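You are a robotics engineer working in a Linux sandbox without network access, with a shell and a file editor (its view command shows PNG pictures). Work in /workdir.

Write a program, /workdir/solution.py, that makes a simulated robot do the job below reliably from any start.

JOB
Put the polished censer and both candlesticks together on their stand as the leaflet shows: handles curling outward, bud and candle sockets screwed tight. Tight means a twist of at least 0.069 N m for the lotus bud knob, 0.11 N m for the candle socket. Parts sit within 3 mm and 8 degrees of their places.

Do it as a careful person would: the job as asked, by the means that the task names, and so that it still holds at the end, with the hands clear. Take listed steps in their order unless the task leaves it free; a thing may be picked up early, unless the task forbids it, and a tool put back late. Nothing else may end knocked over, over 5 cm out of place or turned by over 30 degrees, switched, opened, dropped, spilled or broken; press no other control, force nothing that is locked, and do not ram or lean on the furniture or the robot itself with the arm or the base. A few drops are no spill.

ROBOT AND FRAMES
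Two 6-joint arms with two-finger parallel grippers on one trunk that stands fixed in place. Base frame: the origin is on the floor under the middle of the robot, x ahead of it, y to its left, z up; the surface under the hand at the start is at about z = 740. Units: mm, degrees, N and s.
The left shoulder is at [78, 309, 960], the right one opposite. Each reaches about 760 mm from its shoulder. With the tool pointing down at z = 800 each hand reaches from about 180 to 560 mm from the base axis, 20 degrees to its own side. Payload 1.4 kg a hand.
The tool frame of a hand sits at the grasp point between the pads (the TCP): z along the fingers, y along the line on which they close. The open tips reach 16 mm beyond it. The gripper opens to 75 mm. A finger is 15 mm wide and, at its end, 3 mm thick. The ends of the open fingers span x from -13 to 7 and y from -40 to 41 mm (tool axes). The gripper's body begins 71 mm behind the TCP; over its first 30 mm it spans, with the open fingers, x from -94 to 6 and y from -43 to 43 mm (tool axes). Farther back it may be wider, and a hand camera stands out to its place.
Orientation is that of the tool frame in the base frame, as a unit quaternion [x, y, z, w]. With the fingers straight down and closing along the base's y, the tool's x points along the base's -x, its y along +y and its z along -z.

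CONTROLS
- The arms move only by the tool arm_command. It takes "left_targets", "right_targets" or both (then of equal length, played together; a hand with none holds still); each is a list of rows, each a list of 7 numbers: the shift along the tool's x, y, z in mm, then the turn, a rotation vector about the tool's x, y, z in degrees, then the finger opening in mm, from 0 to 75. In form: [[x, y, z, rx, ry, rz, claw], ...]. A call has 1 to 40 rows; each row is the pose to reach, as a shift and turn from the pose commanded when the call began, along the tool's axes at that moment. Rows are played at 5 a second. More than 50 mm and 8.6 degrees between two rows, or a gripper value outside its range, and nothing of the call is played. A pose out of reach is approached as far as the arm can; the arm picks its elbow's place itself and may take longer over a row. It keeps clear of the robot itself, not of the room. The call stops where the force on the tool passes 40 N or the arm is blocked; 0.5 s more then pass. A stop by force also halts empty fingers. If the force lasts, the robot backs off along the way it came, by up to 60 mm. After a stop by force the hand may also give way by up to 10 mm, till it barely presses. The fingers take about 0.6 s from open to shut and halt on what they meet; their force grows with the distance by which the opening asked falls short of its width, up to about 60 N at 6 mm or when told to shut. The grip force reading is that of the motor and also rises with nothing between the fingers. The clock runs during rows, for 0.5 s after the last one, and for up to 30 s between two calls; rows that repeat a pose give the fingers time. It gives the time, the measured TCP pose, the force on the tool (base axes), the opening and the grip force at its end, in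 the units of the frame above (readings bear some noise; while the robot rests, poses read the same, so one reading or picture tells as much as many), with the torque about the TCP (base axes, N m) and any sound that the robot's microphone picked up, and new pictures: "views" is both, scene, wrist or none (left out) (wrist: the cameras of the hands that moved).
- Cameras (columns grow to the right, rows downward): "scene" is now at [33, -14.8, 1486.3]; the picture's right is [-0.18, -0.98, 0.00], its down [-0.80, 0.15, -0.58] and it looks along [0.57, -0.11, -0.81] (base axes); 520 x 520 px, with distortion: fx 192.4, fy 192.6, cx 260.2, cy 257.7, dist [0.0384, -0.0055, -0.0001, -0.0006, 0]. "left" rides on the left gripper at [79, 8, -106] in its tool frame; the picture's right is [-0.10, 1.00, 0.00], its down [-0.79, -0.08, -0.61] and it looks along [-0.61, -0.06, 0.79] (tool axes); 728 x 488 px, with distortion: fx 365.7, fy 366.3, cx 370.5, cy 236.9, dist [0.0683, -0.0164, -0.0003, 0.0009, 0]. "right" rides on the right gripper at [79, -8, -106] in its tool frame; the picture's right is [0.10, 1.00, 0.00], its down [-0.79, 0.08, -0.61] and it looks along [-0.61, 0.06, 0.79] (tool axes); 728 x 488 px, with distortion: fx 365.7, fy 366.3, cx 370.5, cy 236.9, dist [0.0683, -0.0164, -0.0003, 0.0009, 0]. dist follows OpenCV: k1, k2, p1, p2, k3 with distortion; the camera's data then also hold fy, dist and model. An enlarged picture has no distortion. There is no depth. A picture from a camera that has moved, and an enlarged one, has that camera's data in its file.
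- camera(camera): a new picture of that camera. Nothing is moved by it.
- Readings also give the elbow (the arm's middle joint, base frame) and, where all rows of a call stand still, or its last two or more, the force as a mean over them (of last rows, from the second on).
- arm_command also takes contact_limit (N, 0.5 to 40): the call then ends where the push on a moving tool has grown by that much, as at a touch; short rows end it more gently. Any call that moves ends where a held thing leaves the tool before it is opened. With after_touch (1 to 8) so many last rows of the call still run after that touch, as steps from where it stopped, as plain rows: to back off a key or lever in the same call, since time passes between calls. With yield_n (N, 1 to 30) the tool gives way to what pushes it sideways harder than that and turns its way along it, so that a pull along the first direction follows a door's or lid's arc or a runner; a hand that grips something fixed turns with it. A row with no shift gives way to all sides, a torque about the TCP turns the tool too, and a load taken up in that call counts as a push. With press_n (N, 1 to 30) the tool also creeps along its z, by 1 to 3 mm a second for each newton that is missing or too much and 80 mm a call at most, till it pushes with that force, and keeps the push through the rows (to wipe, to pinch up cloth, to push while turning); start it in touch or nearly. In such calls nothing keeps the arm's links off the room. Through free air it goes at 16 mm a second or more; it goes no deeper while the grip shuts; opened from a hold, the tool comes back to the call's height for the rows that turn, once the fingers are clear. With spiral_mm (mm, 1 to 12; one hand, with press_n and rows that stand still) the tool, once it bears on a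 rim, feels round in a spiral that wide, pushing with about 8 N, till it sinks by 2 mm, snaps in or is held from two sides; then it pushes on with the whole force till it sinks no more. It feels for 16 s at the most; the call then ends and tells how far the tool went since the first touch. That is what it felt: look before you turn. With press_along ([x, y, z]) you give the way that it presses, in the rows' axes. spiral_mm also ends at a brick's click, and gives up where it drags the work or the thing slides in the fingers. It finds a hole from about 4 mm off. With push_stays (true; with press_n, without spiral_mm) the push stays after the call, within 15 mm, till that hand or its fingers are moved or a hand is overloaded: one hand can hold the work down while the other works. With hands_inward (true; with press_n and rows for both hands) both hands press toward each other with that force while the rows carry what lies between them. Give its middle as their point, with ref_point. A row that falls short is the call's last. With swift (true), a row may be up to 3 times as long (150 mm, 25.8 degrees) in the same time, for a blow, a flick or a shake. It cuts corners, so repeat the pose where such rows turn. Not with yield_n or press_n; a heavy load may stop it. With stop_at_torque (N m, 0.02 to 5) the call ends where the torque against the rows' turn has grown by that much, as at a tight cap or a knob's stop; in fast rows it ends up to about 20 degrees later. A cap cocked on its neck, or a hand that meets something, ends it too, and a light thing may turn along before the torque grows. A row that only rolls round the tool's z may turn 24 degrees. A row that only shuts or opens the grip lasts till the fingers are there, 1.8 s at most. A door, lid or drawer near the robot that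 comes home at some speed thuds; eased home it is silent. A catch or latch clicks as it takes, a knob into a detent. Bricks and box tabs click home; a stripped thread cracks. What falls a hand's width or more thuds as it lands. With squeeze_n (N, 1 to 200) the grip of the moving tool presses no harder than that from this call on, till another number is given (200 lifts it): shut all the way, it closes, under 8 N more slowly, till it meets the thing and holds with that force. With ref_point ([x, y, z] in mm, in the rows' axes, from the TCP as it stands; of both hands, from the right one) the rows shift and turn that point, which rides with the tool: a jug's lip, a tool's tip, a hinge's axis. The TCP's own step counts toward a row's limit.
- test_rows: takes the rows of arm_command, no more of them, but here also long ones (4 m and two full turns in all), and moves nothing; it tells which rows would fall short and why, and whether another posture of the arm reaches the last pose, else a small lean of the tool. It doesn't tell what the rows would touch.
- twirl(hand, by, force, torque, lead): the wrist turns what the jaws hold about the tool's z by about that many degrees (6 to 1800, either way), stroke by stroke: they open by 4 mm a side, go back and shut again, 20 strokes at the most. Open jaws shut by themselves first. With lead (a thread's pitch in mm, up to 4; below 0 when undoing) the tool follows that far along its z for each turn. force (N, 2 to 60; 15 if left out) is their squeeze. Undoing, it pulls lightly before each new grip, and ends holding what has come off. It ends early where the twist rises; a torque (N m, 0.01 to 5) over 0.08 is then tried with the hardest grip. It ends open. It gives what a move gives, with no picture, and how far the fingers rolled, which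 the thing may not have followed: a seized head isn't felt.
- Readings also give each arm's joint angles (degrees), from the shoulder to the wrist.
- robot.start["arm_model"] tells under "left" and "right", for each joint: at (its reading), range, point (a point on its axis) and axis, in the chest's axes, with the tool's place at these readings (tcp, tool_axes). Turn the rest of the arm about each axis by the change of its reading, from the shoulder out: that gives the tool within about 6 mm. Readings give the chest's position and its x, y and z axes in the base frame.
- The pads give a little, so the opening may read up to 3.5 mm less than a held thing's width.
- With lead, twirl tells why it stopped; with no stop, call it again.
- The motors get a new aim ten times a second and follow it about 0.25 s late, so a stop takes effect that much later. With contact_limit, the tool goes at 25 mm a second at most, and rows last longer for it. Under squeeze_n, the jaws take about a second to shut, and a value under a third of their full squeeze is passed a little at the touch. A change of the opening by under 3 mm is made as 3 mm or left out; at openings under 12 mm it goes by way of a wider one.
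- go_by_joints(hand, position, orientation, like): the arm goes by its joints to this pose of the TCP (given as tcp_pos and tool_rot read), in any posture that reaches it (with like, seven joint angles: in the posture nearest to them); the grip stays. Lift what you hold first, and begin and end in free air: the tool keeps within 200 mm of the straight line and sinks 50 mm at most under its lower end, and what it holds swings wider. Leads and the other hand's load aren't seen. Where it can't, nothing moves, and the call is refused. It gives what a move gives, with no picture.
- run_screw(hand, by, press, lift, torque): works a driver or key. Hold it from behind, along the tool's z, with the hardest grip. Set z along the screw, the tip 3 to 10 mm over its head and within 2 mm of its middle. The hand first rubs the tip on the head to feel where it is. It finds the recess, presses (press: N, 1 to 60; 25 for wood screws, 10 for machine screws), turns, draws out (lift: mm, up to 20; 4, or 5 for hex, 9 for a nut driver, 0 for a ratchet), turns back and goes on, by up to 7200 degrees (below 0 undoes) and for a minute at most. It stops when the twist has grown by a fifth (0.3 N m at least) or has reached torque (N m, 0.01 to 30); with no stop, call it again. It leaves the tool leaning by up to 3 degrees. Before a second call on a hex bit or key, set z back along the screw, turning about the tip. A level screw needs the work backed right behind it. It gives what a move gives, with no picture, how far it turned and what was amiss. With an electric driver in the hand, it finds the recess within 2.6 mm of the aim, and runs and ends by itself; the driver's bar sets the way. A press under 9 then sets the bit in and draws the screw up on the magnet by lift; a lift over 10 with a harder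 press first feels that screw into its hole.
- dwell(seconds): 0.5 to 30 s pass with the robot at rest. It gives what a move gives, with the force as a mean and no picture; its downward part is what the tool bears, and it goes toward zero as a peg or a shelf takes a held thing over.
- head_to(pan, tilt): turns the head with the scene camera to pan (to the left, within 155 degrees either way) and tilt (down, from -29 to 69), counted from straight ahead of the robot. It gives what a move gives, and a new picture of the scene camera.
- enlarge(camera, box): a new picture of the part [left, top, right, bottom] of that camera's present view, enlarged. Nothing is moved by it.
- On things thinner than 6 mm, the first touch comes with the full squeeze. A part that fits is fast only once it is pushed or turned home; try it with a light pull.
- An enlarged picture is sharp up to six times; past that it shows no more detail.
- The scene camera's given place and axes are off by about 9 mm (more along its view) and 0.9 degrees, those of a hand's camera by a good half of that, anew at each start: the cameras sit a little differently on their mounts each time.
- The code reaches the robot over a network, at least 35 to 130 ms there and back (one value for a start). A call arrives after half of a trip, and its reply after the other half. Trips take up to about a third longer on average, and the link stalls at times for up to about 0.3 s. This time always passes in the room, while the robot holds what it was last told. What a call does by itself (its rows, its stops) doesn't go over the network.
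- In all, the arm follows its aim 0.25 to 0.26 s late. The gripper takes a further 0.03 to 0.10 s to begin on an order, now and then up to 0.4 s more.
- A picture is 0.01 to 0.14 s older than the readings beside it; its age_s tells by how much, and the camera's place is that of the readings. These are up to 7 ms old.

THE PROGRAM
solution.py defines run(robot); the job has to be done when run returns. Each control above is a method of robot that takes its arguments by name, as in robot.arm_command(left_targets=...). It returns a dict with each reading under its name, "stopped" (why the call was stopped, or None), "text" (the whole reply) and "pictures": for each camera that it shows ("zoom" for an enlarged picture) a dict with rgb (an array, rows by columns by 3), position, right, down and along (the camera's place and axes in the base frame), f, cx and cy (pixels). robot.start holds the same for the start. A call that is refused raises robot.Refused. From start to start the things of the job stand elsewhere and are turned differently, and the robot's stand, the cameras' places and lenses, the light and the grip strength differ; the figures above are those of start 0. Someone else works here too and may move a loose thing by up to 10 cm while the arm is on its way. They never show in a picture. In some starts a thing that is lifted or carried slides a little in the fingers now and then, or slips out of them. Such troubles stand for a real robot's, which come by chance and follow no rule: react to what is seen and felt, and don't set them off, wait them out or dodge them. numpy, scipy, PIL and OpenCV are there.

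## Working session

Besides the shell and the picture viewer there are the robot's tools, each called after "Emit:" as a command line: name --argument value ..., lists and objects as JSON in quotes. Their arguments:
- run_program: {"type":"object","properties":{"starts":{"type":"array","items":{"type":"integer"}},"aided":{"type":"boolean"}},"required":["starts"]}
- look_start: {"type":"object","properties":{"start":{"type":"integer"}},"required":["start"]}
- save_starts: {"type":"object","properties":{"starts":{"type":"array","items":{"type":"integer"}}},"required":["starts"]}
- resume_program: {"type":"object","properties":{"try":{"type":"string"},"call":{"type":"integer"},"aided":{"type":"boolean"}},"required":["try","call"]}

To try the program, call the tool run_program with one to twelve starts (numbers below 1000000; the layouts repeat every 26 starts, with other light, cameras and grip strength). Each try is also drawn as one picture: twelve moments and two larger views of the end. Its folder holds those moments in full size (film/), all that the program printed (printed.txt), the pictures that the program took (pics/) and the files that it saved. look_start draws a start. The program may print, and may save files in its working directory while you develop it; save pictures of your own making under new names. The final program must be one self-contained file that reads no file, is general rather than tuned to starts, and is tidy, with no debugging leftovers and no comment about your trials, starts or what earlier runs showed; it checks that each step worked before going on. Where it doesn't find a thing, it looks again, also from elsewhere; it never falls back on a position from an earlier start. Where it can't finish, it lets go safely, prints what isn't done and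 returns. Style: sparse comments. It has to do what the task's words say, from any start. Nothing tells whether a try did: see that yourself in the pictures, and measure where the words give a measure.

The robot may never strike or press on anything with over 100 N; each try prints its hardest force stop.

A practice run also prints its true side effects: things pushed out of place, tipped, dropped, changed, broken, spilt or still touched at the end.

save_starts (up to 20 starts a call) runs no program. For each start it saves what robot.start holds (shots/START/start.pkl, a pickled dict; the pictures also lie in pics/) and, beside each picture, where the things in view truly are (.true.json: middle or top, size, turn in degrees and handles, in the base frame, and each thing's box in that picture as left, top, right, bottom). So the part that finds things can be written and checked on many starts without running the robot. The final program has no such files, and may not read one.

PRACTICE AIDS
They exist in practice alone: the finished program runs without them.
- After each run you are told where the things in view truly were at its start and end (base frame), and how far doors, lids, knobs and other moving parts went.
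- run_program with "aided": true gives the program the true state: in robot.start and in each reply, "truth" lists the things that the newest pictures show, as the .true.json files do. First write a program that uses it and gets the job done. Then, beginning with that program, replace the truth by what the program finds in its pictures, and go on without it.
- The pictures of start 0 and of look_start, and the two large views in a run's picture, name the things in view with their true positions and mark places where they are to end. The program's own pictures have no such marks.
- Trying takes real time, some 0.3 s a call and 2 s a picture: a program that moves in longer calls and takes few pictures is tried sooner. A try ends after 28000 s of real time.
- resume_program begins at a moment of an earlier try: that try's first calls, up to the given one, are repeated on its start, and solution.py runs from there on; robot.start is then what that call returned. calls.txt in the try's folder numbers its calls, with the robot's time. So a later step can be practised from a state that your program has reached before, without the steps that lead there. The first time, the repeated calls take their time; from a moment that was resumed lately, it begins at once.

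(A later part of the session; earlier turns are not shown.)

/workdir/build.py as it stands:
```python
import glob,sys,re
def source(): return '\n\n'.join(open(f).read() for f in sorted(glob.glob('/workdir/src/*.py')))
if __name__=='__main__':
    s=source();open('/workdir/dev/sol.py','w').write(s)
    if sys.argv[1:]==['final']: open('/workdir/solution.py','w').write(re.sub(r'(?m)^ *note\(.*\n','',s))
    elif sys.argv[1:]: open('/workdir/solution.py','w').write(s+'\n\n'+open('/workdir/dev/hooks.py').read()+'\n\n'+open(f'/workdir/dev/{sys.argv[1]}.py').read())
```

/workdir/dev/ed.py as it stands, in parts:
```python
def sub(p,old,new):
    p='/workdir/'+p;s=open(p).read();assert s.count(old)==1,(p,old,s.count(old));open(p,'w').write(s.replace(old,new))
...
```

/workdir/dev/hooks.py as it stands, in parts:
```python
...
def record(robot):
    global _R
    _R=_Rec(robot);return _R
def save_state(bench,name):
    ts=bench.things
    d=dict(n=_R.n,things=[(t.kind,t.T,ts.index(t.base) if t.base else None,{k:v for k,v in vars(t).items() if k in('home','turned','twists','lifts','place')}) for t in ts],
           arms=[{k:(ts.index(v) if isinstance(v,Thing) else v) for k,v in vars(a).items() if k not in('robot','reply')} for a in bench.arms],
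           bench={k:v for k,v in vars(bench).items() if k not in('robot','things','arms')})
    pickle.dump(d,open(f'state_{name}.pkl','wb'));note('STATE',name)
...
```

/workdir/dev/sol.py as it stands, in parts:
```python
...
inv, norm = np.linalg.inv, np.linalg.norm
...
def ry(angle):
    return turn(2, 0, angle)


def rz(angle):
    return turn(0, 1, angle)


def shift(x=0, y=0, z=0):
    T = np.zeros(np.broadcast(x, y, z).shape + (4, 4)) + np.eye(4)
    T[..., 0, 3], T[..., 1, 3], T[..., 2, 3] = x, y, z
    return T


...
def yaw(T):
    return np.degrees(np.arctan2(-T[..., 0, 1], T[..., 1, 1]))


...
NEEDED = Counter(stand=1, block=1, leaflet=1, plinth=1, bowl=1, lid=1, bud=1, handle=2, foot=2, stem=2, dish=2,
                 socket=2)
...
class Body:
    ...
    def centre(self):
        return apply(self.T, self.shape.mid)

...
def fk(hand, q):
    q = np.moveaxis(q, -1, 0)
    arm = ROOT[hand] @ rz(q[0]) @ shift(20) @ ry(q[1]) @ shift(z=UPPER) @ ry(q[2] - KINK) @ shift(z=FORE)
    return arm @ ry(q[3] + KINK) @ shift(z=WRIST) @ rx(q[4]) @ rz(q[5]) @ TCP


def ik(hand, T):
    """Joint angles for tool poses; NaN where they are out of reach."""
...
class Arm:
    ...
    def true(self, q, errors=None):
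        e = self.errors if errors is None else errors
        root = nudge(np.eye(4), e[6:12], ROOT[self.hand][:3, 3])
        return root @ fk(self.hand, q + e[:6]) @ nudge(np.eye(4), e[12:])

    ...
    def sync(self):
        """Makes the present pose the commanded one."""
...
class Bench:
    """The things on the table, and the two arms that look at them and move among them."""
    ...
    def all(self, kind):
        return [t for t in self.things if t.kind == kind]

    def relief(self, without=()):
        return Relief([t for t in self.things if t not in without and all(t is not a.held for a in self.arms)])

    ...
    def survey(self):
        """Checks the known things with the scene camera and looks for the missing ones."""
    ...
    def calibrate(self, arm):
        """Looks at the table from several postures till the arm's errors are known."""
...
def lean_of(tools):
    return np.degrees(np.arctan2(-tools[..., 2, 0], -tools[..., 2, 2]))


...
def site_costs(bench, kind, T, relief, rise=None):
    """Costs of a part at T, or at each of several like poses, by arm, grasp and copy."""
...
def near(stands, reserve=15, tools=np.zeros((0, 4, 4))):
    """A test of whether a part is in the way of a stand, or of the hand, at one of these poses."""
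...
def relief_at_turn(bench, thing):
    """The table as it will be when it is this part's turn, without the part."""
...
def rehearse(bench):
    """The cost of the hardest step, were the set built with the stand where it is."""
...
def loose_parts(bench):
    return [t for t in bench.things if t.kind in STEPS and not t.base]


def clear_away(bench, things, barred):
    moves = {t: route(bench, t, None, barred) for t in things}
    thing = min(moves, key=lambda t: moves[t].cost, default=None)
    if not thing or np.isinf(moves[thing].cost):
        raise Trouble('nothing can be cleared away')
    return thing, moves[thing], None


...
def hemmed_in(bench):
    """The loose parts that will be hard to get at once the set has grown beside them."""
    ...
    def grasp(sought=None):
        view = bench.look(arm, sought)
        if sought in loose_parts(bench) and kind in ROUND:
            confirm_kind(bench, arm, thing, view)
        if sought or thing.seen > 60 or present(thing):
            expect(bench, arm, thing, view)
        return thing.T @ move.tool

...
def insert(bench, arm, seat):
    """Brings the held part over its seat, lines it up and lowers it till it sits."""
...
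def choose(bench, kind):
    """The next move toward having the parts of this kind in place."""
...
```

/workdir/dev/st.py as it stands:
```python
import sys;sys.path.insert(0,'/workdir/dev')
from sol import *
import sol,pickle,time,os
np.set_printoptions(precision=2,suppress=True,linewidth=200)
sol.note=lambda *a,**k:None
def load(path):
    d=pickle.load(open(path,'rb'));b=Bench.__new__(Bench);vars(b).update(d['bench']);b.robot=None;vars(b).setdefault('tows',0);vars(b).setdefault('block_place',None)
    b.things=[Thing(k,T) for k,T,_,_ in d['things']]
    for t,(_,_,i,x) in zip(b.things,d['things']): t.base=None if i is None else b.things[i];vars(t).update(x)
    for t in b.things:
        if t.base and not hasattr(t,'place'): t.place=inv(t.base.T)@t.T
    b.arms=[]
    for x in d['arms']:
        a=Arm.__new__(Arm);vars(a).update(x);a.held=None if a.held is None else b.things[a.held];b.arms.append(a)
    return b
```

```bash
cd /workdir && cat src/g_job.py
```

```text
# ---------------------------------------------------------------- handling parts

# The least turn that takes each thread home; in N m, its tight twist and the most that the arm's friction adds.
THREAD, TIGHT, FREE_TWIST = dict(bud=2300, socket=1550), dict(bud=.069, socket=.11), .12
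# Where to try next for a seat, along the direction that the hand's camera sees worst.
DITHER = (0, 0, 0, 1.4, -1.4, 2.8, -2.8)


def confirm_kind(bench, arm, thing, view):
    """Renames a round part that a close picture shows to be a look-alike; both kinds are then sought afresh."""
    loose, rivals = loose_parts(bench), []
    blockers = [t for t in bench.things + arm.bodies() if t is not thing]
    kinds = ({t.kind for t in loose} | set(bench.missing(*STEPS))) & ROUND
    for kind, way in product(kinds, rz([0, 180])):
        if abs(SHAPES[kind].hi[0] - thing.shape.hi[0]) < 3:
            T = shift(*thing.centre) @ way @ shift(*-thing.T[:3, 3]) @ thing.T @ shift(*-SHAPES[kind].mid)
            rivals.append(Thing(kind, resting(kind, T, apply(thing.T, thing.shape.corners)[:, 2].min())))
            rivals[-1].cov = level_cov(3, 8)
            fit(view, rivals[-1:], blockers, reach=(14, 8, 4, 2.5, 2))
    best = max(rivals, key=lambda t: t.worth)
    own = max(t.worth for t in [thing, *rivals] if t.kind == thing.kind)
    note('kind', thing.kind, thing.score, own, best.kind, best.score, best.worth)
    if best.score > .42 and best.worth > 1.5 * max(own, 0) + 20:
        bench.things = [t for t in bench.things if t not in loose or t.kind not in (thing.kind, best.kind)] + [best]
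        raise Trouble(f'the {best.kind} was taken for a {thing.kind}')


def expect(bench, arm, thing, view):
    """Makes sure that the picture shows the thing where it should be, or else looks for it afresh."""
    if not (view.trusted and (present(thing) or thing.base and thing.base.home and present(thing, .3))):
        bench.forget(thing)
        bench.things += find(view, bench.things, arm.bodies())
        raise Trouble(f'the {thing.kind} is not where it was')


def grip(bench, thing, move):
    arm, kind = move.arm, thing.kind
    rise = headroom(kind, thing.T)

    def grasp(sought=None):
        view = bench.look(arm, sought)
        if sought in loose_parts(bench) and kind in ROUND:
            confirm_kind(bench, arm, thing, view)
        if sought or thing.seen > 60 or present(thing):
            expect(bench, arm, thing, view)
        return thing.T @ move.tool

    gaps = np.minimum(opened(move.width) + (10, 5, 0), 75)
    room = bench.relief([thing]).under_fingers(thing.T @ move.tool, gaps)
    arm.opening = float(gaps[np.argmax(room > min(room[-1], 5) - .5)])
    bench.travel(arm, arm.solve(shift(z=rise) @ thing.T @ move.tool))
    T = grasp(thing)
    if abs(apply(inv(T), apply(arm.tool, PAD) - (0, 0, rise))[1]) > (arm.opening - move.width) / 2 - 4:
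        note('hover', between(shift(z=rise) @ T, arm.tool))
        bench.slide(arm, shift(z=rise) @ T)
        arm.line_up(shift(z=rise) @ T @ shift(*PAD), shift(*PAD), 1.5, 4)
    bench.slide(arm, shift(z=7) @ T)
    if (arm.tool - T)[2, 3] > 19:
        raise Trouble(f'the fingers do not pass the {kind}')
    T = grasp()
    arm.line_up(T @ shift(*PAD), shift(*PAD), 1, 2)
    arm.lower(T, np.eye(4))
    T = grasp()
    arm.fingers(0)
    note('picked', kind, between(T, arm.tool), arm.gap, move.width)
    if not -5 < arm.gap - move.width < 5.8:
        bench.forget(thing)
        raise Trouble(f'the {kind} is not between the fingers')
    off = between(shift(*PAD), inv(arm.tool) @ T @ shift(*PAD))
    arm.grip = arm.gripped = slipped(off[0], off[2], off[4]) @ inv(move.tool)


def lift(bench, arm, thing):
    arm.held, thing.base = thing, None
    thing.lifts += 1
    bench.withdraw(arm, 30)
    check_held(bench, arm, bench.look(arm))
    arm.gripped = arm.grip


def check_held(bench, arm, view):
    if arm.gap < 2 or not bench.look_at_held(arm, view):
        raise Trouble(f'the {arm.held.kind} has left the fingers')


def release(bench, arm, rise):
    arm.held = None
    arm.rest(2)
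    arm.fingers(opened(arm.gap))
    if abs(lean_of(arm.tool)) > 48:
        bench.slide(arm, arm.tool @ shift(z=-16))
    bench.withdraw(arm, rise)


def best_turn(bench, arm, T, rise, turning=False):
    """The symmetric copy of the held part's goal pose that suits the arm best."""
    thing = arm.held
    poses = T @ symmetries(thing.kind)
    costs = tool_costs(arm, poses @ inv(arm.grip), arm.gap, bench.relief(), rise, True)
    costs = for_turning(costs) if turning else costs
    if np.isinf(costs.min()):
        raise Trouble(f'the {thing.kind} cannot be put there as it is held')
    return poses[costs.argmin()]


def insert(bench, arm, seat):
    """Brings the held part over its seat, lines it up and lowers it till it sits."""
    thing, base, depth = arm.held, seat.base, seat.depth
    place = inv(base.T) @ best_turn(bench, arm, seat.pose, depth + 25, thing.kind in SCREWED)
    entry = 5.5 if depth > 11 else 4

    def goal(height):
        return shift(z=height) @ base.T @ place

    def measure():
        if watched and bench.look_across(arm, seat):
            return
        view = bench.look(arm)
        if not (view.trusted and any(present(t, .45) for t in bench.things if t.chain()[-1] is base.chain()[-1])):
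            raise Trouble(f'the {base.kind} is not where it was')
        check_held(bench, arm, view)

    def height():
        return (arm.tool @ arm.grip - goal(0))[2, 3]

    def line_up(aside):
        for _ in range(5):
            measure()
            note('over', between(goal(depth), arm.tool @ arm.grip), 'left', between(shift(*aside) @ goal(depth), arm.true(arm.solve_by([1], shift(*aside) @ goal(depth), arm.grip)) @ arm.grip)[:3])
            before, azimuth = arm.tool @ arm.grip, arm.q[0]
            arm.line_up(shift(*aside) @ goal(depth), arm.grip, .35, 5 if thing.kind in ROUND else .4)
            moved = norm(between(before, arm.tool @ arm.grip)[:3])
            if moved < (1 if watched else 1.5) and abs(arm.q[0] - azimuth) < .06:
                break

    bench.travel(arm, arm.solve(goal(depth + 25) @ inv(arm.grip)))
    for attempt, dither in enumerate(DITHER):
        watched = False
        measure()
        # A hand's camera sees a handle between its fingers only edge-on, and judges any part's distance poorly.
        if attempt or thing.kind == 'handle':
            watched = bench.watch(arm, seat)
        aside = dither * unit(np.cross(arm.tool[:3, 1], (0, 0, 1)))
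        bench.slide(arm, shift(*aside) @ goal(depth + 6) @ inv(arm.grip), 5)
        line_up(aside)
        # The bowl tips if one of its ears is pressed.
        arm.lower(goal(depth - entry), arm.grip, 1 if thing.kind == 'handle' else 2)
        note('entry', between(goal(depth), arm.tool @ arm.grip))
        measure()
        note('entry', between(goal(depth), arm.tool @ arm.grip))
        if height() < depth - entry + 2:
            if thing.kind in SCREWED:
                break
            bench.slide(arm, shift(*aside) @ goal(-2) @ inv(arm.grip), 4)
            arm.lower(goal(-3), arm.grip, 1)
            note('seated', between(goal(0), arm.tool @ arm.grip))
            if height() < 2:
                break
            if thing.kind == 'handle' and height() < 7:
                # A peg that jams aslant rights itself when it is let go.
                arm.fingers(arm.gap + 6)
                arm.fingers(0)
                arm.lower(goal(0), arm.grip, 0)
                break
        bench.slide(arm, goal(depth + 22) @ inv(arm.grip))
        arm.sync()
    else:
        raise Trouble(f'the {thing.kind} does not go in')
    thing.sit(base, place)


def screw(bench, arm, thing):
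    """Turns the gripped part home in strokes, pressing down so that its base takes up the twist."""
    arm.held, width = None, arm.gap
    angles = np.arange(-77, 78, 7)
    tools = thing.T @ shift(z=1) @ rz(angles) @ inv(arm.grip)
    blocked = np.isinf(tool_costs(arm, tools, width, bench.relief([thing]), 6, True))
    first, last = angles[blocked & (angles < -1)].max(initial=-99), angles[blocked & (angles > 1)].min(initial=99)
    angles, tools = (x[(angles > first) & (angles < last)] for x in (angles, tools))
    if np.ptp(angles) < 30:
        raise Trouble(f'there is no room to turn the {thing.kind}')
    back = arm.solve(tools)
    push = min(20, 68 / norm(between(fk(arm.hand, arm.q), fk(arm.hand, arm.q + arm.pushing(arm.q)))[:3]))
    arm.follow(arm.solve(shift(z=3) @ tools[angles < 1][::-1]), 3)
    limit = max(thing.turned, THREAD[thing.kind]) + 900
    while thing.turned < limit:
        arm.fingers(width + SPARE + 2, 2)
        arm.follow(np.r_[back[:-1:2], back[[-1, -1]]], swift=True)
        arm.fingers(0, 3)
        if abs(arm.gap - width) > 3:
            bench.forget(thing)
            raise Trouble(f'the {thing.kind} has come off its thread')
        note('regrip', between(tools[-1], arm.tool).round(1))
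        stroke = np.r_[back[[-1]], back[::-1], back[:1]]
        arm.follow(stroke, np.minimum(np.arange(1, len(stroke) + 1) / 3, 1) * push)
        thing.twists.append(arm.reply[f'{arm.hand}_torque'][2])
        thing.turned += np.ptp(angles)
        note('twist', len(thing.twists), round(thing.turned), push, thing.twists[-1], arm.reply[arm.hand + '_force'][2], between(tools[0], arm.tool)[:3].round(1))
        arm.follow(np.array([arm.q] * 3), np.array([2, 1, 0]) * push / 3)
        gained = (np.array(thing.twists[-2:]) - min(np.median(thing.twists[:8]), FREE_TWIST)) / TIGHT[thing.kind]
        if thing.turned > THREAD[thing.kind] and gained.min() > 1.2 and gained.mean() > 1.6:
            print(f'the {thing.kind} is tight at {gained.mean() * TIGHT[thing.kind]:.2f} N m')
            return
    raise Trouble(f'the {thing.kind} does not come tight')


def set_down(bench, arm, places, onward=0):
    """Sets the held part down at the best of these places."""
    thing = arm.held
    for _ in range(3):
        tools, costs = landings(arm, thing.kind, arm.grip, arm.gap, places, bench.relief(), True)
        costs += np.reshape(onward, (-1, 1, 1))
        if np.isinf(costs.min(initial=np.inf)):
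            raise Trouble(f'the {thing.kind} cannot be set down as it is held')
        i, j, k = np.unravel_index(costs.argmin(), costs.shape)
        T, planned = tools[i, j, k], arm.grip
        bench.travel(arm, arm.solve(shift(z=25) @ T))
        bench.look_at_held(arm, bench.look(arm))
        if arm.gap < 2:
            raise Trouble(f'the {thing.kind} has left the fingers')
        if norm(between(planned, arm.grip)) < 4:
            break
    bench.slide(arm, shift(z=5) @ T, 6)
    arm.lower(shift(z=-1.5) @ T, np.eye(4))
    note('set down', between(T, arm.tool), _, k, costs.min(), places[i][:3, 3])
    centre = apply(arm.tool @ arm.grip, thing.shape.mid * [1, 1, .5])
    thing.T = shift(*(centre - apply(places[i], thing.shape.mid * [1, 1, .5]))[:2]) @ places[i]
    release(bench, arm, headroom(thing.kind, thing.T))


def put_away(bench, arm):
    """Puts the held part where it stands safely."""
    kind, relief = arm.held.kind, bench.relief()
    if kind == 'handle':
        seats = [s for s in handle_stations(bench.things) if occupant(bench.things, s) is None]
        costs = [tool_costs(arm, s.pose[None] @ inv(arm.grip), arm.gap, relief, 37, True)[0] for s in seats]
        if min(costs, default=np.inf) < np.inf:
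            with suppress(Trouble):
                insert(bench, arm, seats[np.argmin(costs)])
                release(bench, arm, 50)
                return
    barred = near(np.array([t.T for t in bench.all('stand') if t is not arm.held]).reshape(-1, 4, 4))
    for lying in (True, False) if kind == 'handle' else (False, True)[:1 + (kind in LAID)]:
        with suppress(Trouble):
            places = free_places(bench, kind, relief, barred, lying)
            set_down(bench, arm, places, norm(places[:, :2, 3] - arm.tool[:2, 3], axis=1) / 100)
            return


def shove(bench, thing, arm, start, end):
    note('shove', thing.kind, arm.hand, start[:3, 3], end[:3, 3], lean_of(start))
    arm.opening = 0
    bench.travel(arm, arm.solve(shift(z=40) @ start))
    bench.look(arm)
    bench.slide(arm, shift(z=7) @ start)
    arm.lower(start, np.eye(4), 0)
    bench.slide(arm, end, 4)
    bench.slide(arm, nudge(end, between(end, start) * .2))
    bench.withdraw(arm, 40)
    arm.fingers(40)
    bench.forget(thing)
    bench.survey()


def carry_out(bench, thing, move, seat):
    arm, kind = move.arm, thing.kind
    note('bring', kind, arm.hand, move.cost, thing.centre, move.places is not None)
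    on_thread = kind in SCREWED and thing.base
    grip(bench, thing, move)
    if not on_thread:
        lift(bench, arm, thing)
        if isinstance(move.places, np.ndarray):
            set_down(bench, arm, move.places, move.onward)
            if kind == 'stand':
                bench.survey()
            return
        insert(bench, arm, move.places or seat)
    if kind in SCREWED:
        screw(bench, arm, thing)
        thing.home = True
    release(bench, arm, headroom(kind, thing.T))
    if not (bench.look(arm).trusted and present(thing, .4)):
        bench.survey()
    note('DONE', kind, thing.score, thing.contrast, truth_of(kind))
```

```bash
cd /workdir && cat > dev/x9.py <<'E'
def run(robot):
    robot=record(robot);B=Bench(robot)
    for arm in B.arms: arm.sync()
    B.survey()
    for arm in B.arms: B.calibrate(arm)
    save_state(B,'cal')
E
python build.py x9
```

```text
(no output)
```

Emit:
run_program --starts '[74,48]' --aided true

```text
start 74: the program ran to its end; ended at 61 s after 43 calls; force stops 0; side effects: none; picture: runs/068_start74/film.png
truly, at the start (base frame, mm): altar stand middle [317.0, -106.0, 752.0], turned -89.0 degrees; censer plinth middle [208.0, -273.0, 751.0], turned -173.0 degrees; censer bowl middle [426.0, -406.0, 774.0], turned 144.0 degrees; censer lid middle [196.0, -139.0, 758.0], turned 173.0 degrees; censer handle middle [413.0, 212.0, 779.0], turned 17.0 degrees; candlestick foot middle [534.0, 52.0, 794.0], turned -31.0 degrees; candlestick stem middle [254.0, 178.0, 767.0], turned -113.0 degrees; wax dish middle [378.0, 344.0, 746.0], turned -135.0 degrees; censer handle middle [429.0, 158.0, 779.0], turned 17.0 degrees; candlestick foot middle [340.0, -556.0, 794.0], turned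 51.0 degrees; candlestick stem middle [405.0, -202.0, 767.0], turned -106.0 degrees; wax dish middle [308.0, -365.0, 746.0], turned -177.0 degrees; lotus bud knob middle [401.0, 61.0, 750.0], turned 2.0 degrees; candle socket middle [192.0, 42.0, 751.0], turned 81.0 degrees; candle socket middle [417.0, -105.0, 751.0], turned 168.0 degrees; handle block middle [412.0, 182.0, 751.0], turned -73.0 degrees
truly, at the end (base frame, mm): altar stand middle [317.0, -106.0, 752.0], turned -89.0 degrees; censer plinth middle [208.0, -273.0, 751.0], turned -173.0 degrees; censer bowl middle [426.0, -406.0, 774.0], turned 144.0 degrees; censer lid middle [196.0, -139.0, 758.0], turned 173.0 degrees; censer handle middle [413.0, 212.0, 779.0], turned 17.0 degrees; candlestick foot middle [534.0, 52.0, 794.0], turned -31.0 degrees; candlestick stem middle [254.0, 178.0, 767.0], turned -113.0 degrees; wax dish middle [378.0, 344.0, 746.0], turned -135.0 degrees; censer handle middle [429.0, 158.0, 779.0], turned 17.0 degrees; candlestick foot middle [340.0, -556.0, 794.0], turned 51.0 degrees; candlestick stem middle [405.0, -202.0, 767.0], turned -106.0 degrees; wax dish middle [308.0, -365.0, 746.0], turned -177.0 degrees; lotus bud knob middle [401.0, 61.0, 750.0], turned 2.0 degrees; candle socket middle [192.0, 42.0, 751.0], turned 81.0 degrees; candle socket middle [417.0, -105.0, 751.0], turned 168.0 degrees; censer leaflet middle [700.0, -126.0, 873.0], turned -88.0 degrees

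start 48: the program ran to its end; ended at 60 s after 43 calls; force stops 0; side effects: none; picture: runs/068_start48/film.png
truly, at the start (base frame, mm): altar stand middle [317.0, -106.0, 752.0], turned -89.0 degrees; censer plinth middle [208.0, -273.0, 751.0], turned -173.0 degrees; censer bowl middle [426.0, -406.0, 774.0], turned 144.0 degrees; censer lid middle [196.0, -139.0, 758.0], turned 173.0 degrees; censer handle middle [413.0, 212.0, 779.0], turned 17.0 degrees; candlestick foot middle [534.0, 52.0, 794.0], turned -31.0 degrees; candlestick stem middle [254.0, 178.0, 767.0], turned -113.0 degrees; wax dish middle [378.0, 344.0, 746.0], turned -135.0 degrees; censer handle middle [429.0, 158.0, 779.0], turned 17.0 degrees; candlestick foot middle [340.0, -556.0, 794.0], turned 51.0 degrees; candlestick stem middle [405.0, -202.0, 767.0], turned -106.0 degrees; wax dish middle [308.0, -365.0, 746.0], turned -177.0 degrees; lotus bud knob middle [401.0, 61.0, 750.0], turned 2.0 degrees; candle socket middle [192.0, 42.0, 751.0], turned 81.0 degrees; candle socket middle [417.0, -105.0, 751.0], turned 168.0 degrees; handle block middle [412.0, 182.0, 751.0], turned -73.0 degrees
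truly, at the end (base frame, mm): altar stand middle [317.0, -106.0, 752.0], turned -89.0 degrees; censer plinth middle [208.0, -273.0, 751.0], turned -173.0 degrees; censer bowl middle [426.0, -406.0, 774.0], turned 144.0 degrees; censer lid middle [196.0, -139.0, 758.0], turned 173.0 degrees; censer handle middle [413.0, 212.0, 779.0], turned 17.0 degrees; candlestick foot middle [534.0, 52.0, 794.0], turned -31.0 degrees; candlestick stem middle [254.0, 178.0, 767.0], turned -113.0 degrees; wax dish middle [378.0, 344.0, 746.0], turned -135.0 degrees; censer handle middle [429.0, 158.0, 779.0], turned 17.0 degrees; candlestick foot middle [340.0, -556.0, 794.0], turned 51.0 degrees; candlestick stem middle [405.0, -202.0, 767.0], turned -106.0 degrees; wax dish middle [308.0, -365.0, 746.0], turned -177.0 degrees; lotus bud knob middle [401.0, 61.0, 750.0], turned 2.0 degrees; candle socket middle [192.0, 42.0, 751.0], turned 81.0 degrees; candle socket middle [417.0, -105.0, 751.0], turned 168.0 degrees; censer leaflet middle [700.0, -126.0, 873.0], turned -88.0 degrees
```

```bash
cd /workdir && python build.py final && cat > dev/t_74.py <<'E'
from st import *
for r in ['068_start74/state_cal','068_start48/state_cal']:
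    B=load(f'/workdir/runs/{r}.pkl')
    print(r,[a.errors[:12].round(1) for a in B.arms])
    for sb in 0,2:
        B.setbacks=sb
        for t in loose_parts(B):
            if t.centre[0]<300:
                c=site_costs(B,t.kind,t.T,B.relief([t]));c2=site_costs(B,t.kind,t.T,relief_at_turn(B,t))
                print(sb,t.kind,t.centre.round(),c.min((1,2)),np.isfinite(c).sum(),c2.min((1,2)))
    B.setbacks=0
    print('hemmed',[t.kind for t in hemmed_in(B)], 'rehearse',rehearse(B))
    try: print(choose(B,'plinth')[0].kind)
    except Exception as e: print(e)
E
cd dev && OPENBLAS_NUM_THREADS=1 python t_74.py; cat ../runs/068_start74/log.txt | cut -c1-250
```

```text
068_start74/state_cal [array([  0.7,   0.7,  -0.9,  -4. ,   1.6,   0.8, -29.1,   7.1,   6.2,   0.3,   0.3,   0.2]), array([ 0.3,  0.8,  0.5,  2.6,  0.8, -2.8,  8. ,  4.9,  3.6, -0. , -0.4,  0.1])]
0 stem [246. 183. 767.] [0.07 0.12] 175 [0.07 0.12]
0 plinth [ 203. -271.  751.] [ inf 1.52] 2 [ inf 1.52]
0 lid [ 189. -135.  758.] [inf inf] 0 [inf inf]
0 socket [185.  45. 752.] [inf inf] 0 [inf inf]
2 stem [246. 183. 767.] [0.23 0.33] 223 [0.24 0.14]
2 plinth [ 203. -271.  751.] [ inf 2.01] 4 [ inf 2.01]
2 lid [ 189. -135.  758.] [16.79 16.58] 10 [inf inf]
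2 socket [185.  45. 752.] [16.49 16.78] 4 [inf inf]
hemmed [] rehearse 0.21599081777111323
plinth
068_start48/state_cal [array([-0.3,  0.6, -1. , -4.1,  1.6,  1.1,  1.4,  5. ,  5.2,  0.3,  0.2, -0.1]), array([-0.8,  0.8,  0.5,  2.5,  0.7, -2.6, 25.5,  2.4,  3.7, -0.1, -0.3, -0.2])]
0 stem [275. 177. 768.] [0.06 0.08] 214 [0.06 0.08]
0 plinth [ 222. -276.  751.] [ inf 1.14] 3 [ inf 1.14]
0 lid [ 211. -140.  758.] [1.77  inf] 4 [inf inf]
0 socket [211.  41. 752.] [1.38  inf] 1 [inf inf]
2 stem [275. 177. 768.] [0.17 0.37] 253 [0.07 0.27]
2 plinth [ 222. -276.  751.] [ inf 1.87] 4 [ inf 1.68]
2 lid [ 211. -140.  758.] [ 2.08 16.55] 21 [inf inf]
2 socket [211.  41. 752.] [ 1.6  16.57] 4 [inf inf]
hemmed ['lid', 'socket'] rehearse 0.21557145089411578
lid
[15 11s c8] survey gone [] new ['leaf', 'bloc', 'stan', 'hand', 'hand', 'foot', 'bowl', 'stem', 'sock', 'bud', 'dish', 'foot', 'dish', 'stem', 'plin', 'lid', 'sock'] missing []
[19 24s c9] look left True d [-16.4  -9.2   3.3  -3.9  -1.    0.1] bloc0.65/1.0 stan0.80/0.6 hand0.58/0.7 hand0.54/0.9 foot0.71/0.9 stem0.66/0.6 sock0.59/1.0
[22 28s c9] look left True d [ 1.7  4.  -2.8  0.1 -0.4 -0. ] bloc0.86/0.7 stan0.73/1.0 foot0.67/0.7 stem0.67/1.0 dish0.59/0.8 lid0.69/1.0 sock0.58/1.0
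[25 33s c10] look left True d [-1.6 -0.7 -0.6 -0.   0.1 -0. ] bloc0.64/1.0 stan0.81/0.6 hand0.60/0.9 bowl0.45/0.8 sock0.69/1.0 dish0.61/0.7 plin0.69/0.8 lid0.62/1.0
[28 37s c10] look left True d [ 0.5  0.9 -0.9  0.1  0.  -0. ] stan0.85/1.0 foot0.74/0.7 sock0.67/1.0 foot0.68/0.9 dish0.62/0.8 plin0.66/0.4 lid0.94/0.9
[34 48s c11] look right True d [-2.  -4.3  2.7 -2.5  2.1  3.2] stan0.77/0.5 bowl0.55/0.9 sock0.57/1.0 stem0.62/1.0 lid0.66/1.0 sock0.58/0.8
[37 52s c11] look right True d [-1.  -0.5 -0.1  0.1  0.5  0. ] stan0.74/0.4 foot0.71/0.9 stem0.61/0.6 sock0.65/0.7 stem0.60/1.0 sock0.70/0.9
[40 57s c12] look right True d [ 1.  -1.1 -1.8 -0.6  0.1  0. ] bloc0.60/0.7 stan0.79/1.0 hand0.64/0.9 stem0.59/0.8 sock0.66/1.0
[43 60s c12] look right True d [-1.1  0.1 -0.1  0.   0.2  0.1] bloc0.68/0.8 stan0.90/1.0 hand0.64/0.9 foot0.70/0.9
[43 60s c12] STATE cal
```

```bash
cd /workdir && cat dev/ed.py && cat > dev/t_off.py <<'E'
from st import *
import glob,re
# how well does (true - read) tell the offset of the map?
for f in sorted(glob.glob('/workdir/runs/0[4-6]*/state_1.pkl'))+glob.glob('/workdir/runs/068*/state_cal.pkl'):
    d=os.path.dirname(f)
    try: B=load(f)
    except Exception as e: print(f,e);continue
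    s=d.split('start')[-1];j=glob.glob(f'/workdir/shots/{int(s)%26}/pics/*scene.true.json')
    if not j: continue
    import json
    tr=json.load(open(j[0]));tr=tr if isinstance(tr,list) else tr.get('things',tr)
    kind=lambda t:{'knob':'bud'}.get(t['name'].split()[-1],t['name'].split()[-1])
    off=[]
    for t in B.things:
        c=[np.array(x['centre']) for x in tr if kind(x)==t.kind and 'centre' in x]
        if c and t.kind in('lid','dish','stem','bowl','foot'):
            e=min((t.centre-x for x in c),key=norm)
            if norm(e)<40: off.append(e)
    if not off: continue
    T=shift(200,0,760)@ry(180)
    out=[]
    for a in B.arms:
        q=ik(a.hand,shift(200,a.side*100,760)@rz(-a.side*50)@ry(170));out.append((a.true(q)-fk(a.hand,q))[:3,3]-np.median(off,0))
    print(d[-12:],np.median(off,0).round(),out[0].round(),out[1].round())
E
cd dev && OPENBLAS_NUM_THREADS=1 python t_off.py; ls /workdir/shots
```

```text
def sub(p,old,new):
    p='/workdir/'+p;s=open(p).read();assert s.count(old)==1,(p,old,s.count(old));open(p,'w').write(s.replace(old,new))
def cut(p,a,b,new):
    p='/workdir/'+p;s=open(p).read();i=s.index(a);j=s.index(b,i) if b else len(s);open(p,'w').write(s[:i]+new+s[j:])
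A,S,V,D,W,P,J,H=['src/'+f+'.py' for f in 'a_base b_shapes c_vision d_arm e_world f_plan g_job h_run'.split()];K='dev/hooks.py'
s/040_start1 [-18.   3.   0.] [11. 18.  2.] [-2. -4.  1.]
s/040_start8 [ 5. -0.  0.] [-6.  4.  0.] [-1. -7. -1.]
s/041_start6 [-3. -2.  0.] [-5. -4.  2.] [-8.  4.  2.]
s/041_start8 [ 5. -0.  0.] [-6.  5.  1.] [-1. -6. -1.]
s/043_start0 [ 4. 14.  0.] [-4.  1.  2.] [-9. -6.  1.]
/043_start11 [10. -9.  0.] [-11.  -4.   1.] [  4. -13.  -0.]
/043_start12 [-5.  3.  0.] [-6. -3.  2.] [-5. -1.  2.]
/047_start11 [10. -9.  0.] [-12.  -5.   1.] [  5. -13.   0.]
/047_start13 [ 1. -9.  0.] [-9. 19. -1.] [  0. -12.   2.]
s/047_start2 [16. -8.  0.] [-5.  2. -0.] [ 2. -9.  0.]
s/047_start5 [ 19. -13.   0.] [ 6. 16.  1.] [-1.  5. -1.]
/054_start26 [ 2. -6.  0.] [-1.  4.  0.] [-10.  -0.   2.]
/054_start27 [0. 4. 0.] [ 7. 14. -0.] [-3. -6.  1.]
/054_start28 [8. 5. 0.] [-7. -0.  1.] [  4. -13.  -1.]
/054_start29 [1. 8. 0.] [4. 8. 0.] [  0. -10.  -1.]
/056_start30 [-5. -6.  0.] [3. 6. 2.] [-7. 13.  3.]
/056_start31 [10. -8.  1.] [ 5. 16.  2.] [ 0.  4. -1.]
/056_start37 [-4. -5.  0.] [-12.  -4.   2.] [  4. -11.   0.]
/056_start38 [-8.  5.  0.] [-7. -4.  2.] [-7. -0.  2.]
/057_start31 [11. -8.  0.] [ 7. 19.  1.] [-0.  2.  1.]
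0
1
10
11
12
13
14
15
2
3
4
5
6
7
8
9
```

```bash
cd /workdir && python - <<'E'
import sys;sys.path.insert(0,'dev')
from ed import *
sub(H,'''    with suppress(Trouble):
        later = [t for t in hemmed_in(bench) if t.kind != kind or NEEDED[kind] > 1]
        return clear_away(bench, later, near(stand.T))
''','''    # A part that is about to be shut in is worth a tight grasp.
    pressed = copy(bench)
    pressed.setbacks = max(bench.setbacks, 2)
    for planner in bench, pressed:
        with suppress(Trouble):
            later = [t for t in hemmed_in(planner) if t.kind != kind or NEEDED[kind] > 1]
            return clear_away(planner, later, near(stand.T))
''')
E
python build.py && cat > dev/t_74b.py <<'E'
from st import *
import glob
fs=glob.glob('/workdir/runs/068*/state_cal.pkl')+[f for f in sorted(glob.glob('/workdir/runs/0[45]*/state_[1259].pkl')) if f.split('/')[-2][:3] in('043','047','048','049','054','056')]
for f in fs:
    try: B=load(f)
    except Exception as e: print(f,e);continue
    for a in B.arms: a.held=None
    for t in B.things: vars(t).setdefault('lifts',0)
    if not B.all('stand'): continue
    B.setbacks=0;t0=time.time();a=[t.kind for t in hemmed_in(B)];t1=time.time()
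    B.setbacks=2;b=[t.kind for t in hemmed_in(B)];t2=time.time()
    if a or b: print(f[14:],a,b,round(t1-t0,1),round(t2-t1,1),flush=True)
B=load('/workdir/runs/068_start74/state_cal.pkl');t,m,_=choose(B,'plinth');print(t.kind,m.cost,m.arm.hand,lean_of(t.T@m.tool),yaw(t.T@m.tool))
E
cd dev && time OPENBLAS_NUM_THREADS=1 timeout 200 python t_74b.py
```

```text
068_start48/state_cal.pkl ['lid', 'socket'] ['lid', 'socket'] 0.8 1.1
068_start74/state_cal.pkl [] ['lid', 'socket'] 0.8 1.1
047_start11/state_1.pkl ['bud'] ['bud'] 0.6 0.9
048_start19/state_1.pkl ['socket'] ['socket'] 0.6 0.8
049_start20/state_1.pkl ['socket'] ['socket'] 0.5 0.7
049_start22/state_1.pkl ['socket', 'lid'] ['socket', 'lid'] 0.8 1.1
056_start37/state_1.pkl ['bud'] ['bud'] 0.6 0.8
lid 23.969499539562705 right -20.000001130199493 -14.819578784322513
real	1m59.973s
user	1m58.058s
sys	0m0.451s
```

```bash
cd /workdir && cat > dev/x9.py <<'E'
_unf=unfinished
def unfinished(bench): return [k for k in _unf(bench) if k in('plinth',)]
E
python build.py x9
```

```text
(no output)
```

Emit:
run_program --starts '[74]' --aided true

```text
start 74: the program ran to its end; ended at 416 s after 291 calls; force stops 0; side effects: none; picture: runs/069_start74/film.png
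truly, at the start (base frame, mm): altar stand middle [317.0, -106.0, 752.0], turned -89.0 degrees; censer plinth middle [208.0, -273.0, 751.0], turned -173.0 degrees; censer bowl middle [426.0, -406.0, 774.0], turned 144.0 degrees; censer lid middle [196.0, -139.0, 758.0], turned 173.0 degrees; censer handle middle [413.0, 212.0, 779.0], turned 17.0 degrees; candlestick foot middle [534.0, 52.0, 794.0], turned -31.0 degrees; candlestick stem middle [254.0, 178.0, 767.0], turned -113.0 degrees; wax dish middle [378.0, 344.0, 746.0], turned -135.0 degrees; censer handle middle [429.0, 158.0, 779.0], turned 17.0 degrees; candlestick foot middle [340.0, -556.0, 794.0], turned 51.0 degrees; candlestick stem middle [405.0, -202.0, 767.0], turned -106.0 degrees; wax dish middle [308.0, -365.0, 746.0], turned -177.0 degrees; lotus bud knob middle [401.0, 61.0, 750.0], turned 2.0 degrees; candle socket middle [192.0, 42.0, 751.0], turned 81.0 degrees; candle socket middle [417.0, -105.0, 751.0], turned 168.0 degrees; handle block middle [412.0, 182.0, 751.0], turned -73.0 degrees
truly, at the end (base frame, mm): altar stand middle [317.0, -106.0, 752.0], turned -89.0 degrees; censer plinth middle [317.0, -98.0, 773.0], turned -88.0 degrees; censer bowl middle [426.0, -406.0, 774.0], turned 144.0 degrees; censer lid middle [452.0, -275.0, 758.0], turned -157.0 degrees; censer handle middle [413.0, 212.0, 779.0], turned 17.0 degrees; candlestick foot middle [534.0, 52.0, 794.0], turned -31.0 degrees; candlestick stem middle [254.0, 178.0, 767.0], turned -113.0 degrees; wax dish middle [378.0, 344.0, 746.0], turned -135.0 degrees; censer handle middle [429.0, 158.0, 779.0], turned 17.0 degrees; candlestick foot middle [340.0, -556.0, 794.0], turned 51.0 degrees; candlestick stem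 middle [405.0, -202.0, 767.0], turned -106.0 degrees; wax dish middle [308.0, -365.0, 746.0], turned -177.0 degrees; lotus bud knob middle [401.0, 61.0, 750.0], turned 2.0 degrees; candle socket middle [274.0, 264.0, 751.0], turned 167.0 degrees; candle socket middle [417.0, -105.0, 751.0], turned 168.0 degrees
the socket is not where it was
the socket is not where it was
the socket is not where it was
the socket is not where it was
the socket is not where it was
The set is assembled.
```

```bash
cd /workdir && python build.py final; cut -c1-260 runs/069_start74/log.txt | tail -n +10
```

```text
[43 60s c25] bring lid right 23.84 [ 189.45 -135.01  758.3 ] True
[46 78s c25] look right True d [ 4.1  0.7 -1.2 -0.1 -0.3 -0.1] stan0.55/0.3 plin0.64/0.6 lid0.82/1.0 sock0.69/0.9
[46 78s c25] kind lid 0.82 252.98 lid 0.82 252.98
[48 80s c26] look right True d [-0.3 -0.5  0.2 -0.  -0.   0. ] stan0.89/0.4 plin0.56/0.4 lid0.50/0.7
[52 85s c26] look right True d [-0.1  0.1 -0.1 -0.  -0.  -0. ] plin0.57/0.3 lid0.50/0.7
[53 86s c26] picked lid [-0.4   0.19  0.29 -0.28 -0.11 -0.13] 54.60 56
[55 88s c26] look right True d [-0.2  0.4 -0.4 -0.1  0.   0. ] stan0.78/0.3 plin0.61/0.6
[55 88s c26] fits 237.68 0.68 [-0.3 -0.2 -0.1 -0.   0.7  0. ] 244.74 0.68 [-0.2 -0.2 -0.1 -0.   1.1  0.1]
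[55 88s c26] held lid  gap 54.6 err(tool axes) [ 0.8 -0.5  0.7] tilt 1 0
[58 94s c26] look right True d [ 0.5  0.9  0.5  0.3 -0.1 -0. ] stan0.66/0.0 stem0.58/0.5 sock0.64/0.6
[58 94s c26] fits 283.91 0.76 [-0.5 -0.   0.5  0.2 -0.6  0. ] 287.98 0.77 [-0.8 -0.   0.7  0.2 -1.2  0.1]
[58 94s c26] held lid  gap 54.6 err(tool axes) [-0.8 -0.7 -1.9] tilt 1 1
[62 100s c26] set down [-1.25 -0.06  0.96 -0.01  0.38  0.14] 0 0 7.41 [ 450. -270.  740.]
[65 104s c26] STATE 1
[65 104s c35] bring socket left 32.81 [183.82  44.47 751.7 ] True
[70 124s c36] look left True d [ 1.3 -2.1  0.2 -0.1 -0.1 -0. ] stan0.58/0.1 stem0.75/0.9 sock0.18/0.0
[70 124s c36] kind socket 0.18 -31.99 socket 0.18 -31.99
[70 124s c36] TROUBLE the socket is not where it was [([208.0, -273.0, 751.0], -173.0, 0)]
[83 133s c37] survey gone [] new ['sock'] missing []
[83 133s c46] bring socket left 34.37 [183.78  46.12 751.7 ] True
[86 149s c46] look left True d [ 0.5 -0.2  0.2 -0.   0.   0. ] stan0.53/0.1 stem0.73/0.8 sock0.06/0.0
[86 149s c46] kind socket 0.06 -56.43 bud 0.07 -47.66
[86 149s c46] TROUBLE the socket is not where it was [([208.0, -273.0, 751.0], -173.0, 0)]
[99 158s c47] survey gone [] new ['sock'] missing []
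[99 158s c56] bring socket left 33.77 [183.68  46.09 751.7 ] True
[102 174s c57] look left True d [ 0.1 -0.1 -0.  -0.   0.   0. ] stan0.58/0.0 stem0.72/0.9 sock0.04/0.0
[102 174s c57] kind socket 0.04 -61.59 bud 0.04 -54.03
[102 174s c57] TROUBLE the socket is not where it was [([208.0, -273.0, 751.0], -173.0, 0)]
[115 183s c58] survey gone [] new ['sock'] missing []
[115 183s c66] bring socket left 34.80 [183.69  46.15 751.7 ] True
[118 199s c67] look left True d [ 0.1  0.1 -0.2  0.   0.  -0. ] stan0.44/0.3 stem0.82/0.9 sock0.59/0.9
[118 199s c67] kind socket 0.59 76.57 socket 0.59 76.57
[120 201s c67] look left True d [ 0.2  0.1 -0.4  0.1 -0.   0. ] sock0.35/0.5
[126 208s c67] look left True d [-0.2  0.1 -0.  -0.  -0.  -0. ] sock0.24/0.3
[126 208s c67] aslant socket 0.30 0.83 0.29 0.83 87.00 91.12 1.09
[126 208s c67] TROUBLE the socket is not where it was [([208.0, -273.0, 751.0], -173.0, 0)]
[139 217s c68] survey gone [] new [] missing []
[139 217s c77] bring socket left 33.78 [184.25  46.23 751.7 ] True
[142 233s c77] look left False d [-0.  0.  0.  0.  0.  0.] stan0.46/0.0 stem0.76/0.9 sock0.05/0.0
[142 233s c77] kind socket 0.05 -58.81 bud 0.05 -52.05
[142 233s c77] TROUBLE the socket is not where it was [([208.0, -273.0, 751.0], -173.0, 0)]
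[155 243s c79] survey gone [] new ['sock'] missing []
[155 243s c87] bring socket left 34.20 [183.78  46.06 751.7 ] True
[158 259s c87] look left True d [-0.1 -0.  -0.2  0.   0.  -0.1] stan0.59/0.2 stem0.81/1.0 sock0.48/0.7
[158 259s c88] kind socket 0.48 46.35 bud 0.51 44.48
[160 261s c88] look left True d [ 0.2  0.2 -0.3  0.  -0.   0. ] stan0.62/0.0 sock0.80/1.0
[164 265s c88] look left True d [ 0.1 -0.  -0.1  0.  -0.   0. ] sock0.46/0.6
[165 267s c88] picked socket [-1.    1.18 -0.68  0.43  0.58 -0.18] 29.80 30.00
[167 268s c88] look left True d [ 0.2 -0.   0.2  0.  -0.   0. ] stem0.73/0.7
[167 268s c88] fits 78.29 0.69 [-0.4 -0.1  0.   0.1 -0.1  0. ] 80.77 0.70 [-0.5 -0.1  0.2  0.2 -0.9  0. ]
[167 268s c88] held socket  gap 29.8 err(tool axes) [ 1.3 -0.5 -0.4] tilt 87 87
[170 273s c88] look left True d [-1.2 -1.9  0.8 -0.4 -0.4 -0.1] bloc0.62/0.8 dish0.71/0.6 stem0.65/0.6
[170 273s c88] fits 86.39 0.72 [ 0.2  0.  -0.   0.   0.1  0.1] 87.27 0.72 [ 0.2  0.  -0.1  0.1  0.3  0.3]
[170 273s c88] held socket  gap 29.8 err(tool axes) [ 0.2  0.5 -0.1] tilt 87 87
[174 279s c88] set down [-4.81  0.7  -0.18  0.05  1.57  0.07] 0 3 16.71 [270.   284.98 750.91]
[177 283s c91] bring plinth right 5.68 [ 203.23 -269.38  751.  ] False
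[182 295s c91] look right True d [-0.4  0.6 -0.3  0.1  0.1  0.1] stan0.74/0.1 plin0.63/0.9
[184 297s c92] look right True d [-0.  -0.   0.  -0.  -0.1 -0. ] plin0.59/0.9
[187 300s c92] look right True d [ 0.2 -0.3 -0.  -0.1 -0.1 -0. ] plin0.58/0.9
[188 301s c92] picked plinth [ 0.86 -0.87  0.13 -0.06 -0.06  0.01] 47.70 48
[190 303s c92] look right True d [ 0.   0.2 -0.2  0.1  0.1  0.1] stan0.71/0.4 dish0.75/0.8
[190 303s c92] fits 668.86 0.64 [-0.5 -0.1  0.6  0.1  2.  -0.1] 666.52 0.64 [-0.5 -0.1  0.8  0.   2.3 -0.2]
[190 303s c92] held plinth  gap 47.7 err(tool axes) [ 0.3 -1.3  0.8] tilt 2 0
[193 308s c92] look right True d [ 1.  -0.7 -0.5 -0.1 -0.  -0. ] stan0.73/0.8 sock0.54/0.9
[193 308s c92] fits 757.27 0.69 [-0.4 -0.1  0.2 -0.  -0.9  0. ] 756.24 0.69 [-0.4 -0.1  0.3  0.  -1.1  0. ]
[193 308s c92] held plinth  gap 47.7 err(tool axes) [1.1 1.  0.9] tilt 1 2
[195 310s c92] look right True d [ 0.2 -0.2  0.2  0.  -0.   0. ] stan0.88/0.8 sock0.66/1.0
[195 310s c92] fits 752.09 0.68 [-0.3 -0.1  0.1 -0.1 -0.9  0.1] 753.43 0.69 [-0.3 -0.1  0.1 -0.1 -1.   0.1]
[195 310s c92] held plinth  gap 47.7 err(tool axes) [ 1.8 -0.1  1.1] tilt 0 2
[195 310s c92] over [ 0.01 -0.83  6.09  0.41 -0.16  0.02] left [-1.57 -2.89  2.22]
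[203 319s c93] look right True d [-0.1 -0.4 -0.4  0.   0.1 -0. ] stan0.87/0.8 sock0.69/1.0
[203 319s c93] fits 742.49 0.68 [-0.3 -0.1  0.1 -0.1 -0.9  0.1] 737.95 0.68 [-0.3 -0.1  0.1 -0.1 -1.   0.1]
[203 319s c93] held plinth  gap 47.7 err(tool axes) [3.1 0.9 1.2] tilt 1 2
[203 319s c93] over [ 0.16 -0.78  1.43  0.87 -0.13 -0.12] left [-0.14 -1.18  0.69]
[209 325s c93] look right True d [ 0.1 -0.3 -0.1  0.   0.  -0. ] stan0.87/0.8 sock0.64/0.9
[209 325s c93] fits 764.37 0.69 [-0.3 -0.1 -0.1 -0.  -1.1  0.1] 768.27 0.69 [-0.3 -0.1 -0.3  0.1 -1.3  0.1]
[209 325s c93] held plinth  gap 47.7 err(tool axes) [3.4 0.8 1.7] tilt 1 2
[209 325s c93] over [ 1.41 -0.71  2.01  0.86 -0.83  0.38] left [ 0.8  -1.52  0.5 ]
[215 331s c93] look right True d [ 0.  -0.2 -0.1  0.   0.   0. ] stan0.86/0.8 sock0.64/1.0
[215 331s c93] fits 761.82 0.69 [-0.3 -0.1  0.  -0.1 -1.  -0. ] 767.01 0.69 [-0.4 -0.1  0.  -0.1 -1.2 -0. ]
[215 331s c93] held plinth  gap 47.7 err(tool axes) [3.7 0.3 1.8] tilt 1 2
[215 331s c93] over [ 0.81 -0.77  1.01  1.28 -0.47  0.34] left [ 0.55 -1.11  0.37]
[220 336s c93] look right True d [-0.2 -0.1  0.   0.   0.   0. ] stan0.85/0.8 sock0.68/1.0
[220 336s c93] fits 764.38 0.69 [-0.3 -0.1  0.1 -0.2 -1.  -0. ] 761.62 0.69 [-0.4  0.   0.2 -0.3 -1.  -0.1]
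[220 336s c93] held plinth  gap 47.7 err(tool axes) [4.8 0.7 1.9] tilt 1 2
[220 336s c93] over [-0.36 -0.93  1.22  1.11 -0.73  0.66] left [-0.52 -1.14  0.82]
[225 343s c93] entry [-0.48 -0.62 -1.98  0.79 -0.36  0.62]
[226 343s c93] look right True d [ 0.2  0.1  0.5 -0.  -0.   0. ] stan0.78/0.8 sock0.67/1.0
[226 343s c93] fits 776.27 0.70 [-0.3 -0.1 -0.4 -0.1 -1.3  0. ] 716.09 0.69 [-0.1 -0.1 -0.3 -0.1 -0.9  0. ]
[226 343s c93] held plinth  gap 47.7 err(tool axes) [ 5.1 -0.4  2.3] tilt 1 2
[226 343s c93] entry [ 0.45 -0.73 -0.99  1.12 -0.47  0.32]
[229 346s c94] look right True d [-0.3 -0.1 -0.6 -0.   0.  -0. ] stan0.77/0.9 sock0.61/1.0
[229 346s c94] fits 772.98 0.69 [-0.4 -0.1  0.1 -0.1 -1.   0.1] 777.18 0.70 [-0.5 -0.1  0.2 -0.  -1.1  0.2]
[229 346s c94] held plinth  gap 47.7 err(tool axes) [5.9 0.2 2.1] tilt 0 1
[229 346s c94] viewpoint left 248 55.85 19.05 395.37 [-14.  44.  70.  55.  49.  73.] [0.75 1.21 0.55]
[232 353s c94] look left True d [ 1.1  0.3 -1.7  0.7 -0.   0.2] stan0.49/0.6 foot0.59/0.6 bowl0.53/0.7 stem0.54/0.9 sock0.65/0.9 foot0.73/0.9 dish0.58/0.9 plin0.58/0.9 lid0.62/1.0
[233 353s c94] across 0.43 0.42 0.54 2874 [ 0.2  0.1 -0.3] [ 0.1 -0.  -0. ] d [ 0.3  0.1  0.3 -0.1 -1.1 -0. ]
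[233 353s c94] viewpoint left 254 -89.26 25.60 439.25 [ -6.  19. 103.  58.  32.  29.] [0.26 0.57 0.29]
[236 358s c95] look left True d [ 0.3  0.7  0.1  0.1 -0.3 -0.1] bloc0.76/0.7 stan0.61/0.6 hand0.52/0.9 hand0.56/0.9 foot0.63/1.0 plin0.58/0.9
[237 358s c95] across 0.40 0.50 0.55 2112 [-0.9  0.5 -2. ] [-1.9 -0.9 -0.4] d [-1.1  0.8 -0.4  0.2  6.6 -0.3]
[239 360s c95] across 0.41 0.49 0.51 2214 [-0.5  0.8 -1.9] [-1.2 -0.9  0.3] d [ 1.  -0.3 -2.2 -0.3 -1.9 -0.1]
[239 360s c95] over [ 0.63  1.81  3.89  1.98 -0.33 -0.19] left [-0.81 -0.02  0.35]
[244 365s c95] across 0.41 0.60 0.55 2158 [-0.5  0.9 -1.9] [-1.8 -1.1  0.1] d [ 0.6  0.  -1.3  0.6 -3.8  0.3]
[244 365s c95] over [ 1.96  3.02  3.02  5.03 -0.59  0.87] left [ 0.45  1.05 -0.75]
[250 372s c95] across 0.37 0.57 0.57 2089 [-0.4  0.7 -1.5] [-1.7 -0.8 -0.3] d [ 0.3  0.6 -0.7  0.2 -0.7 -0.4]
[250 372s c95] over [ 1.58  3.75  5.2   4.17 -2.17  0.92] left [-0.55  0.85 -0.25]
[261 384s c96] across 0.40 0.66 0.55 2062 [-0.1  1.2 -1.2] [-1.5 -0.7 -0.3] d [-0.   0.   0.1  0.4 -0.2 -0.3]
[261 384s c96] over [ 2.52  3.47  6.08  3.91 -2.29  1.  ] left [ 0.12  0.16 -0.14]
[268 391s c96] across 0.39 0.65 0.57 2032 [-0.2  0.7 -1.5] [-1.7 -0.8 -0.3] d [ 0.   0.1 -0.1  0.1  0.  -0.3]
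[268 391s c96] over [ 2.41  4.13  7.03  3.51 -2.57  1.26] left [-0.3   0.33 -0.07]
[270 394s c96] entry [-1.9  -1.95 -4.34  1.81 -1.26  1.22]
[271 394s c96] across 0.49 0.69 0.51 1923 [ 0.1  1.2 -1.6] [-0. -0.  0.] d [ 0.1 -1.6 -0.3 -0.2 -0.4 -0.1]
[271 394s c96] entry [-0.32 -1.77 -4.56  2.26 -1.4   1.15]
[274 399s c96] seated [-1.74 -2.45  0.71 -0.65  0.68  0.19]
[278 402s c96] look right True d [ 0.1  0.5 -0.4 -0.1  0.  -0.1] stan0.69/0.8 sock0.62/1.0 plin0.60/0.8
[278 402s c96] DONE plinth 0.60 0.78 [([317.0, -98.0, 773.0], -88.0, 6)]
[291 416s c97] inspect plinth 1550 0.58 0.66 0.69 [ 0.2  0.5  0.9  1.8  0.5 -0.5]
[291 416s c97] survey gone [] new [] missing []
[291 416s c97] STATE 2
```

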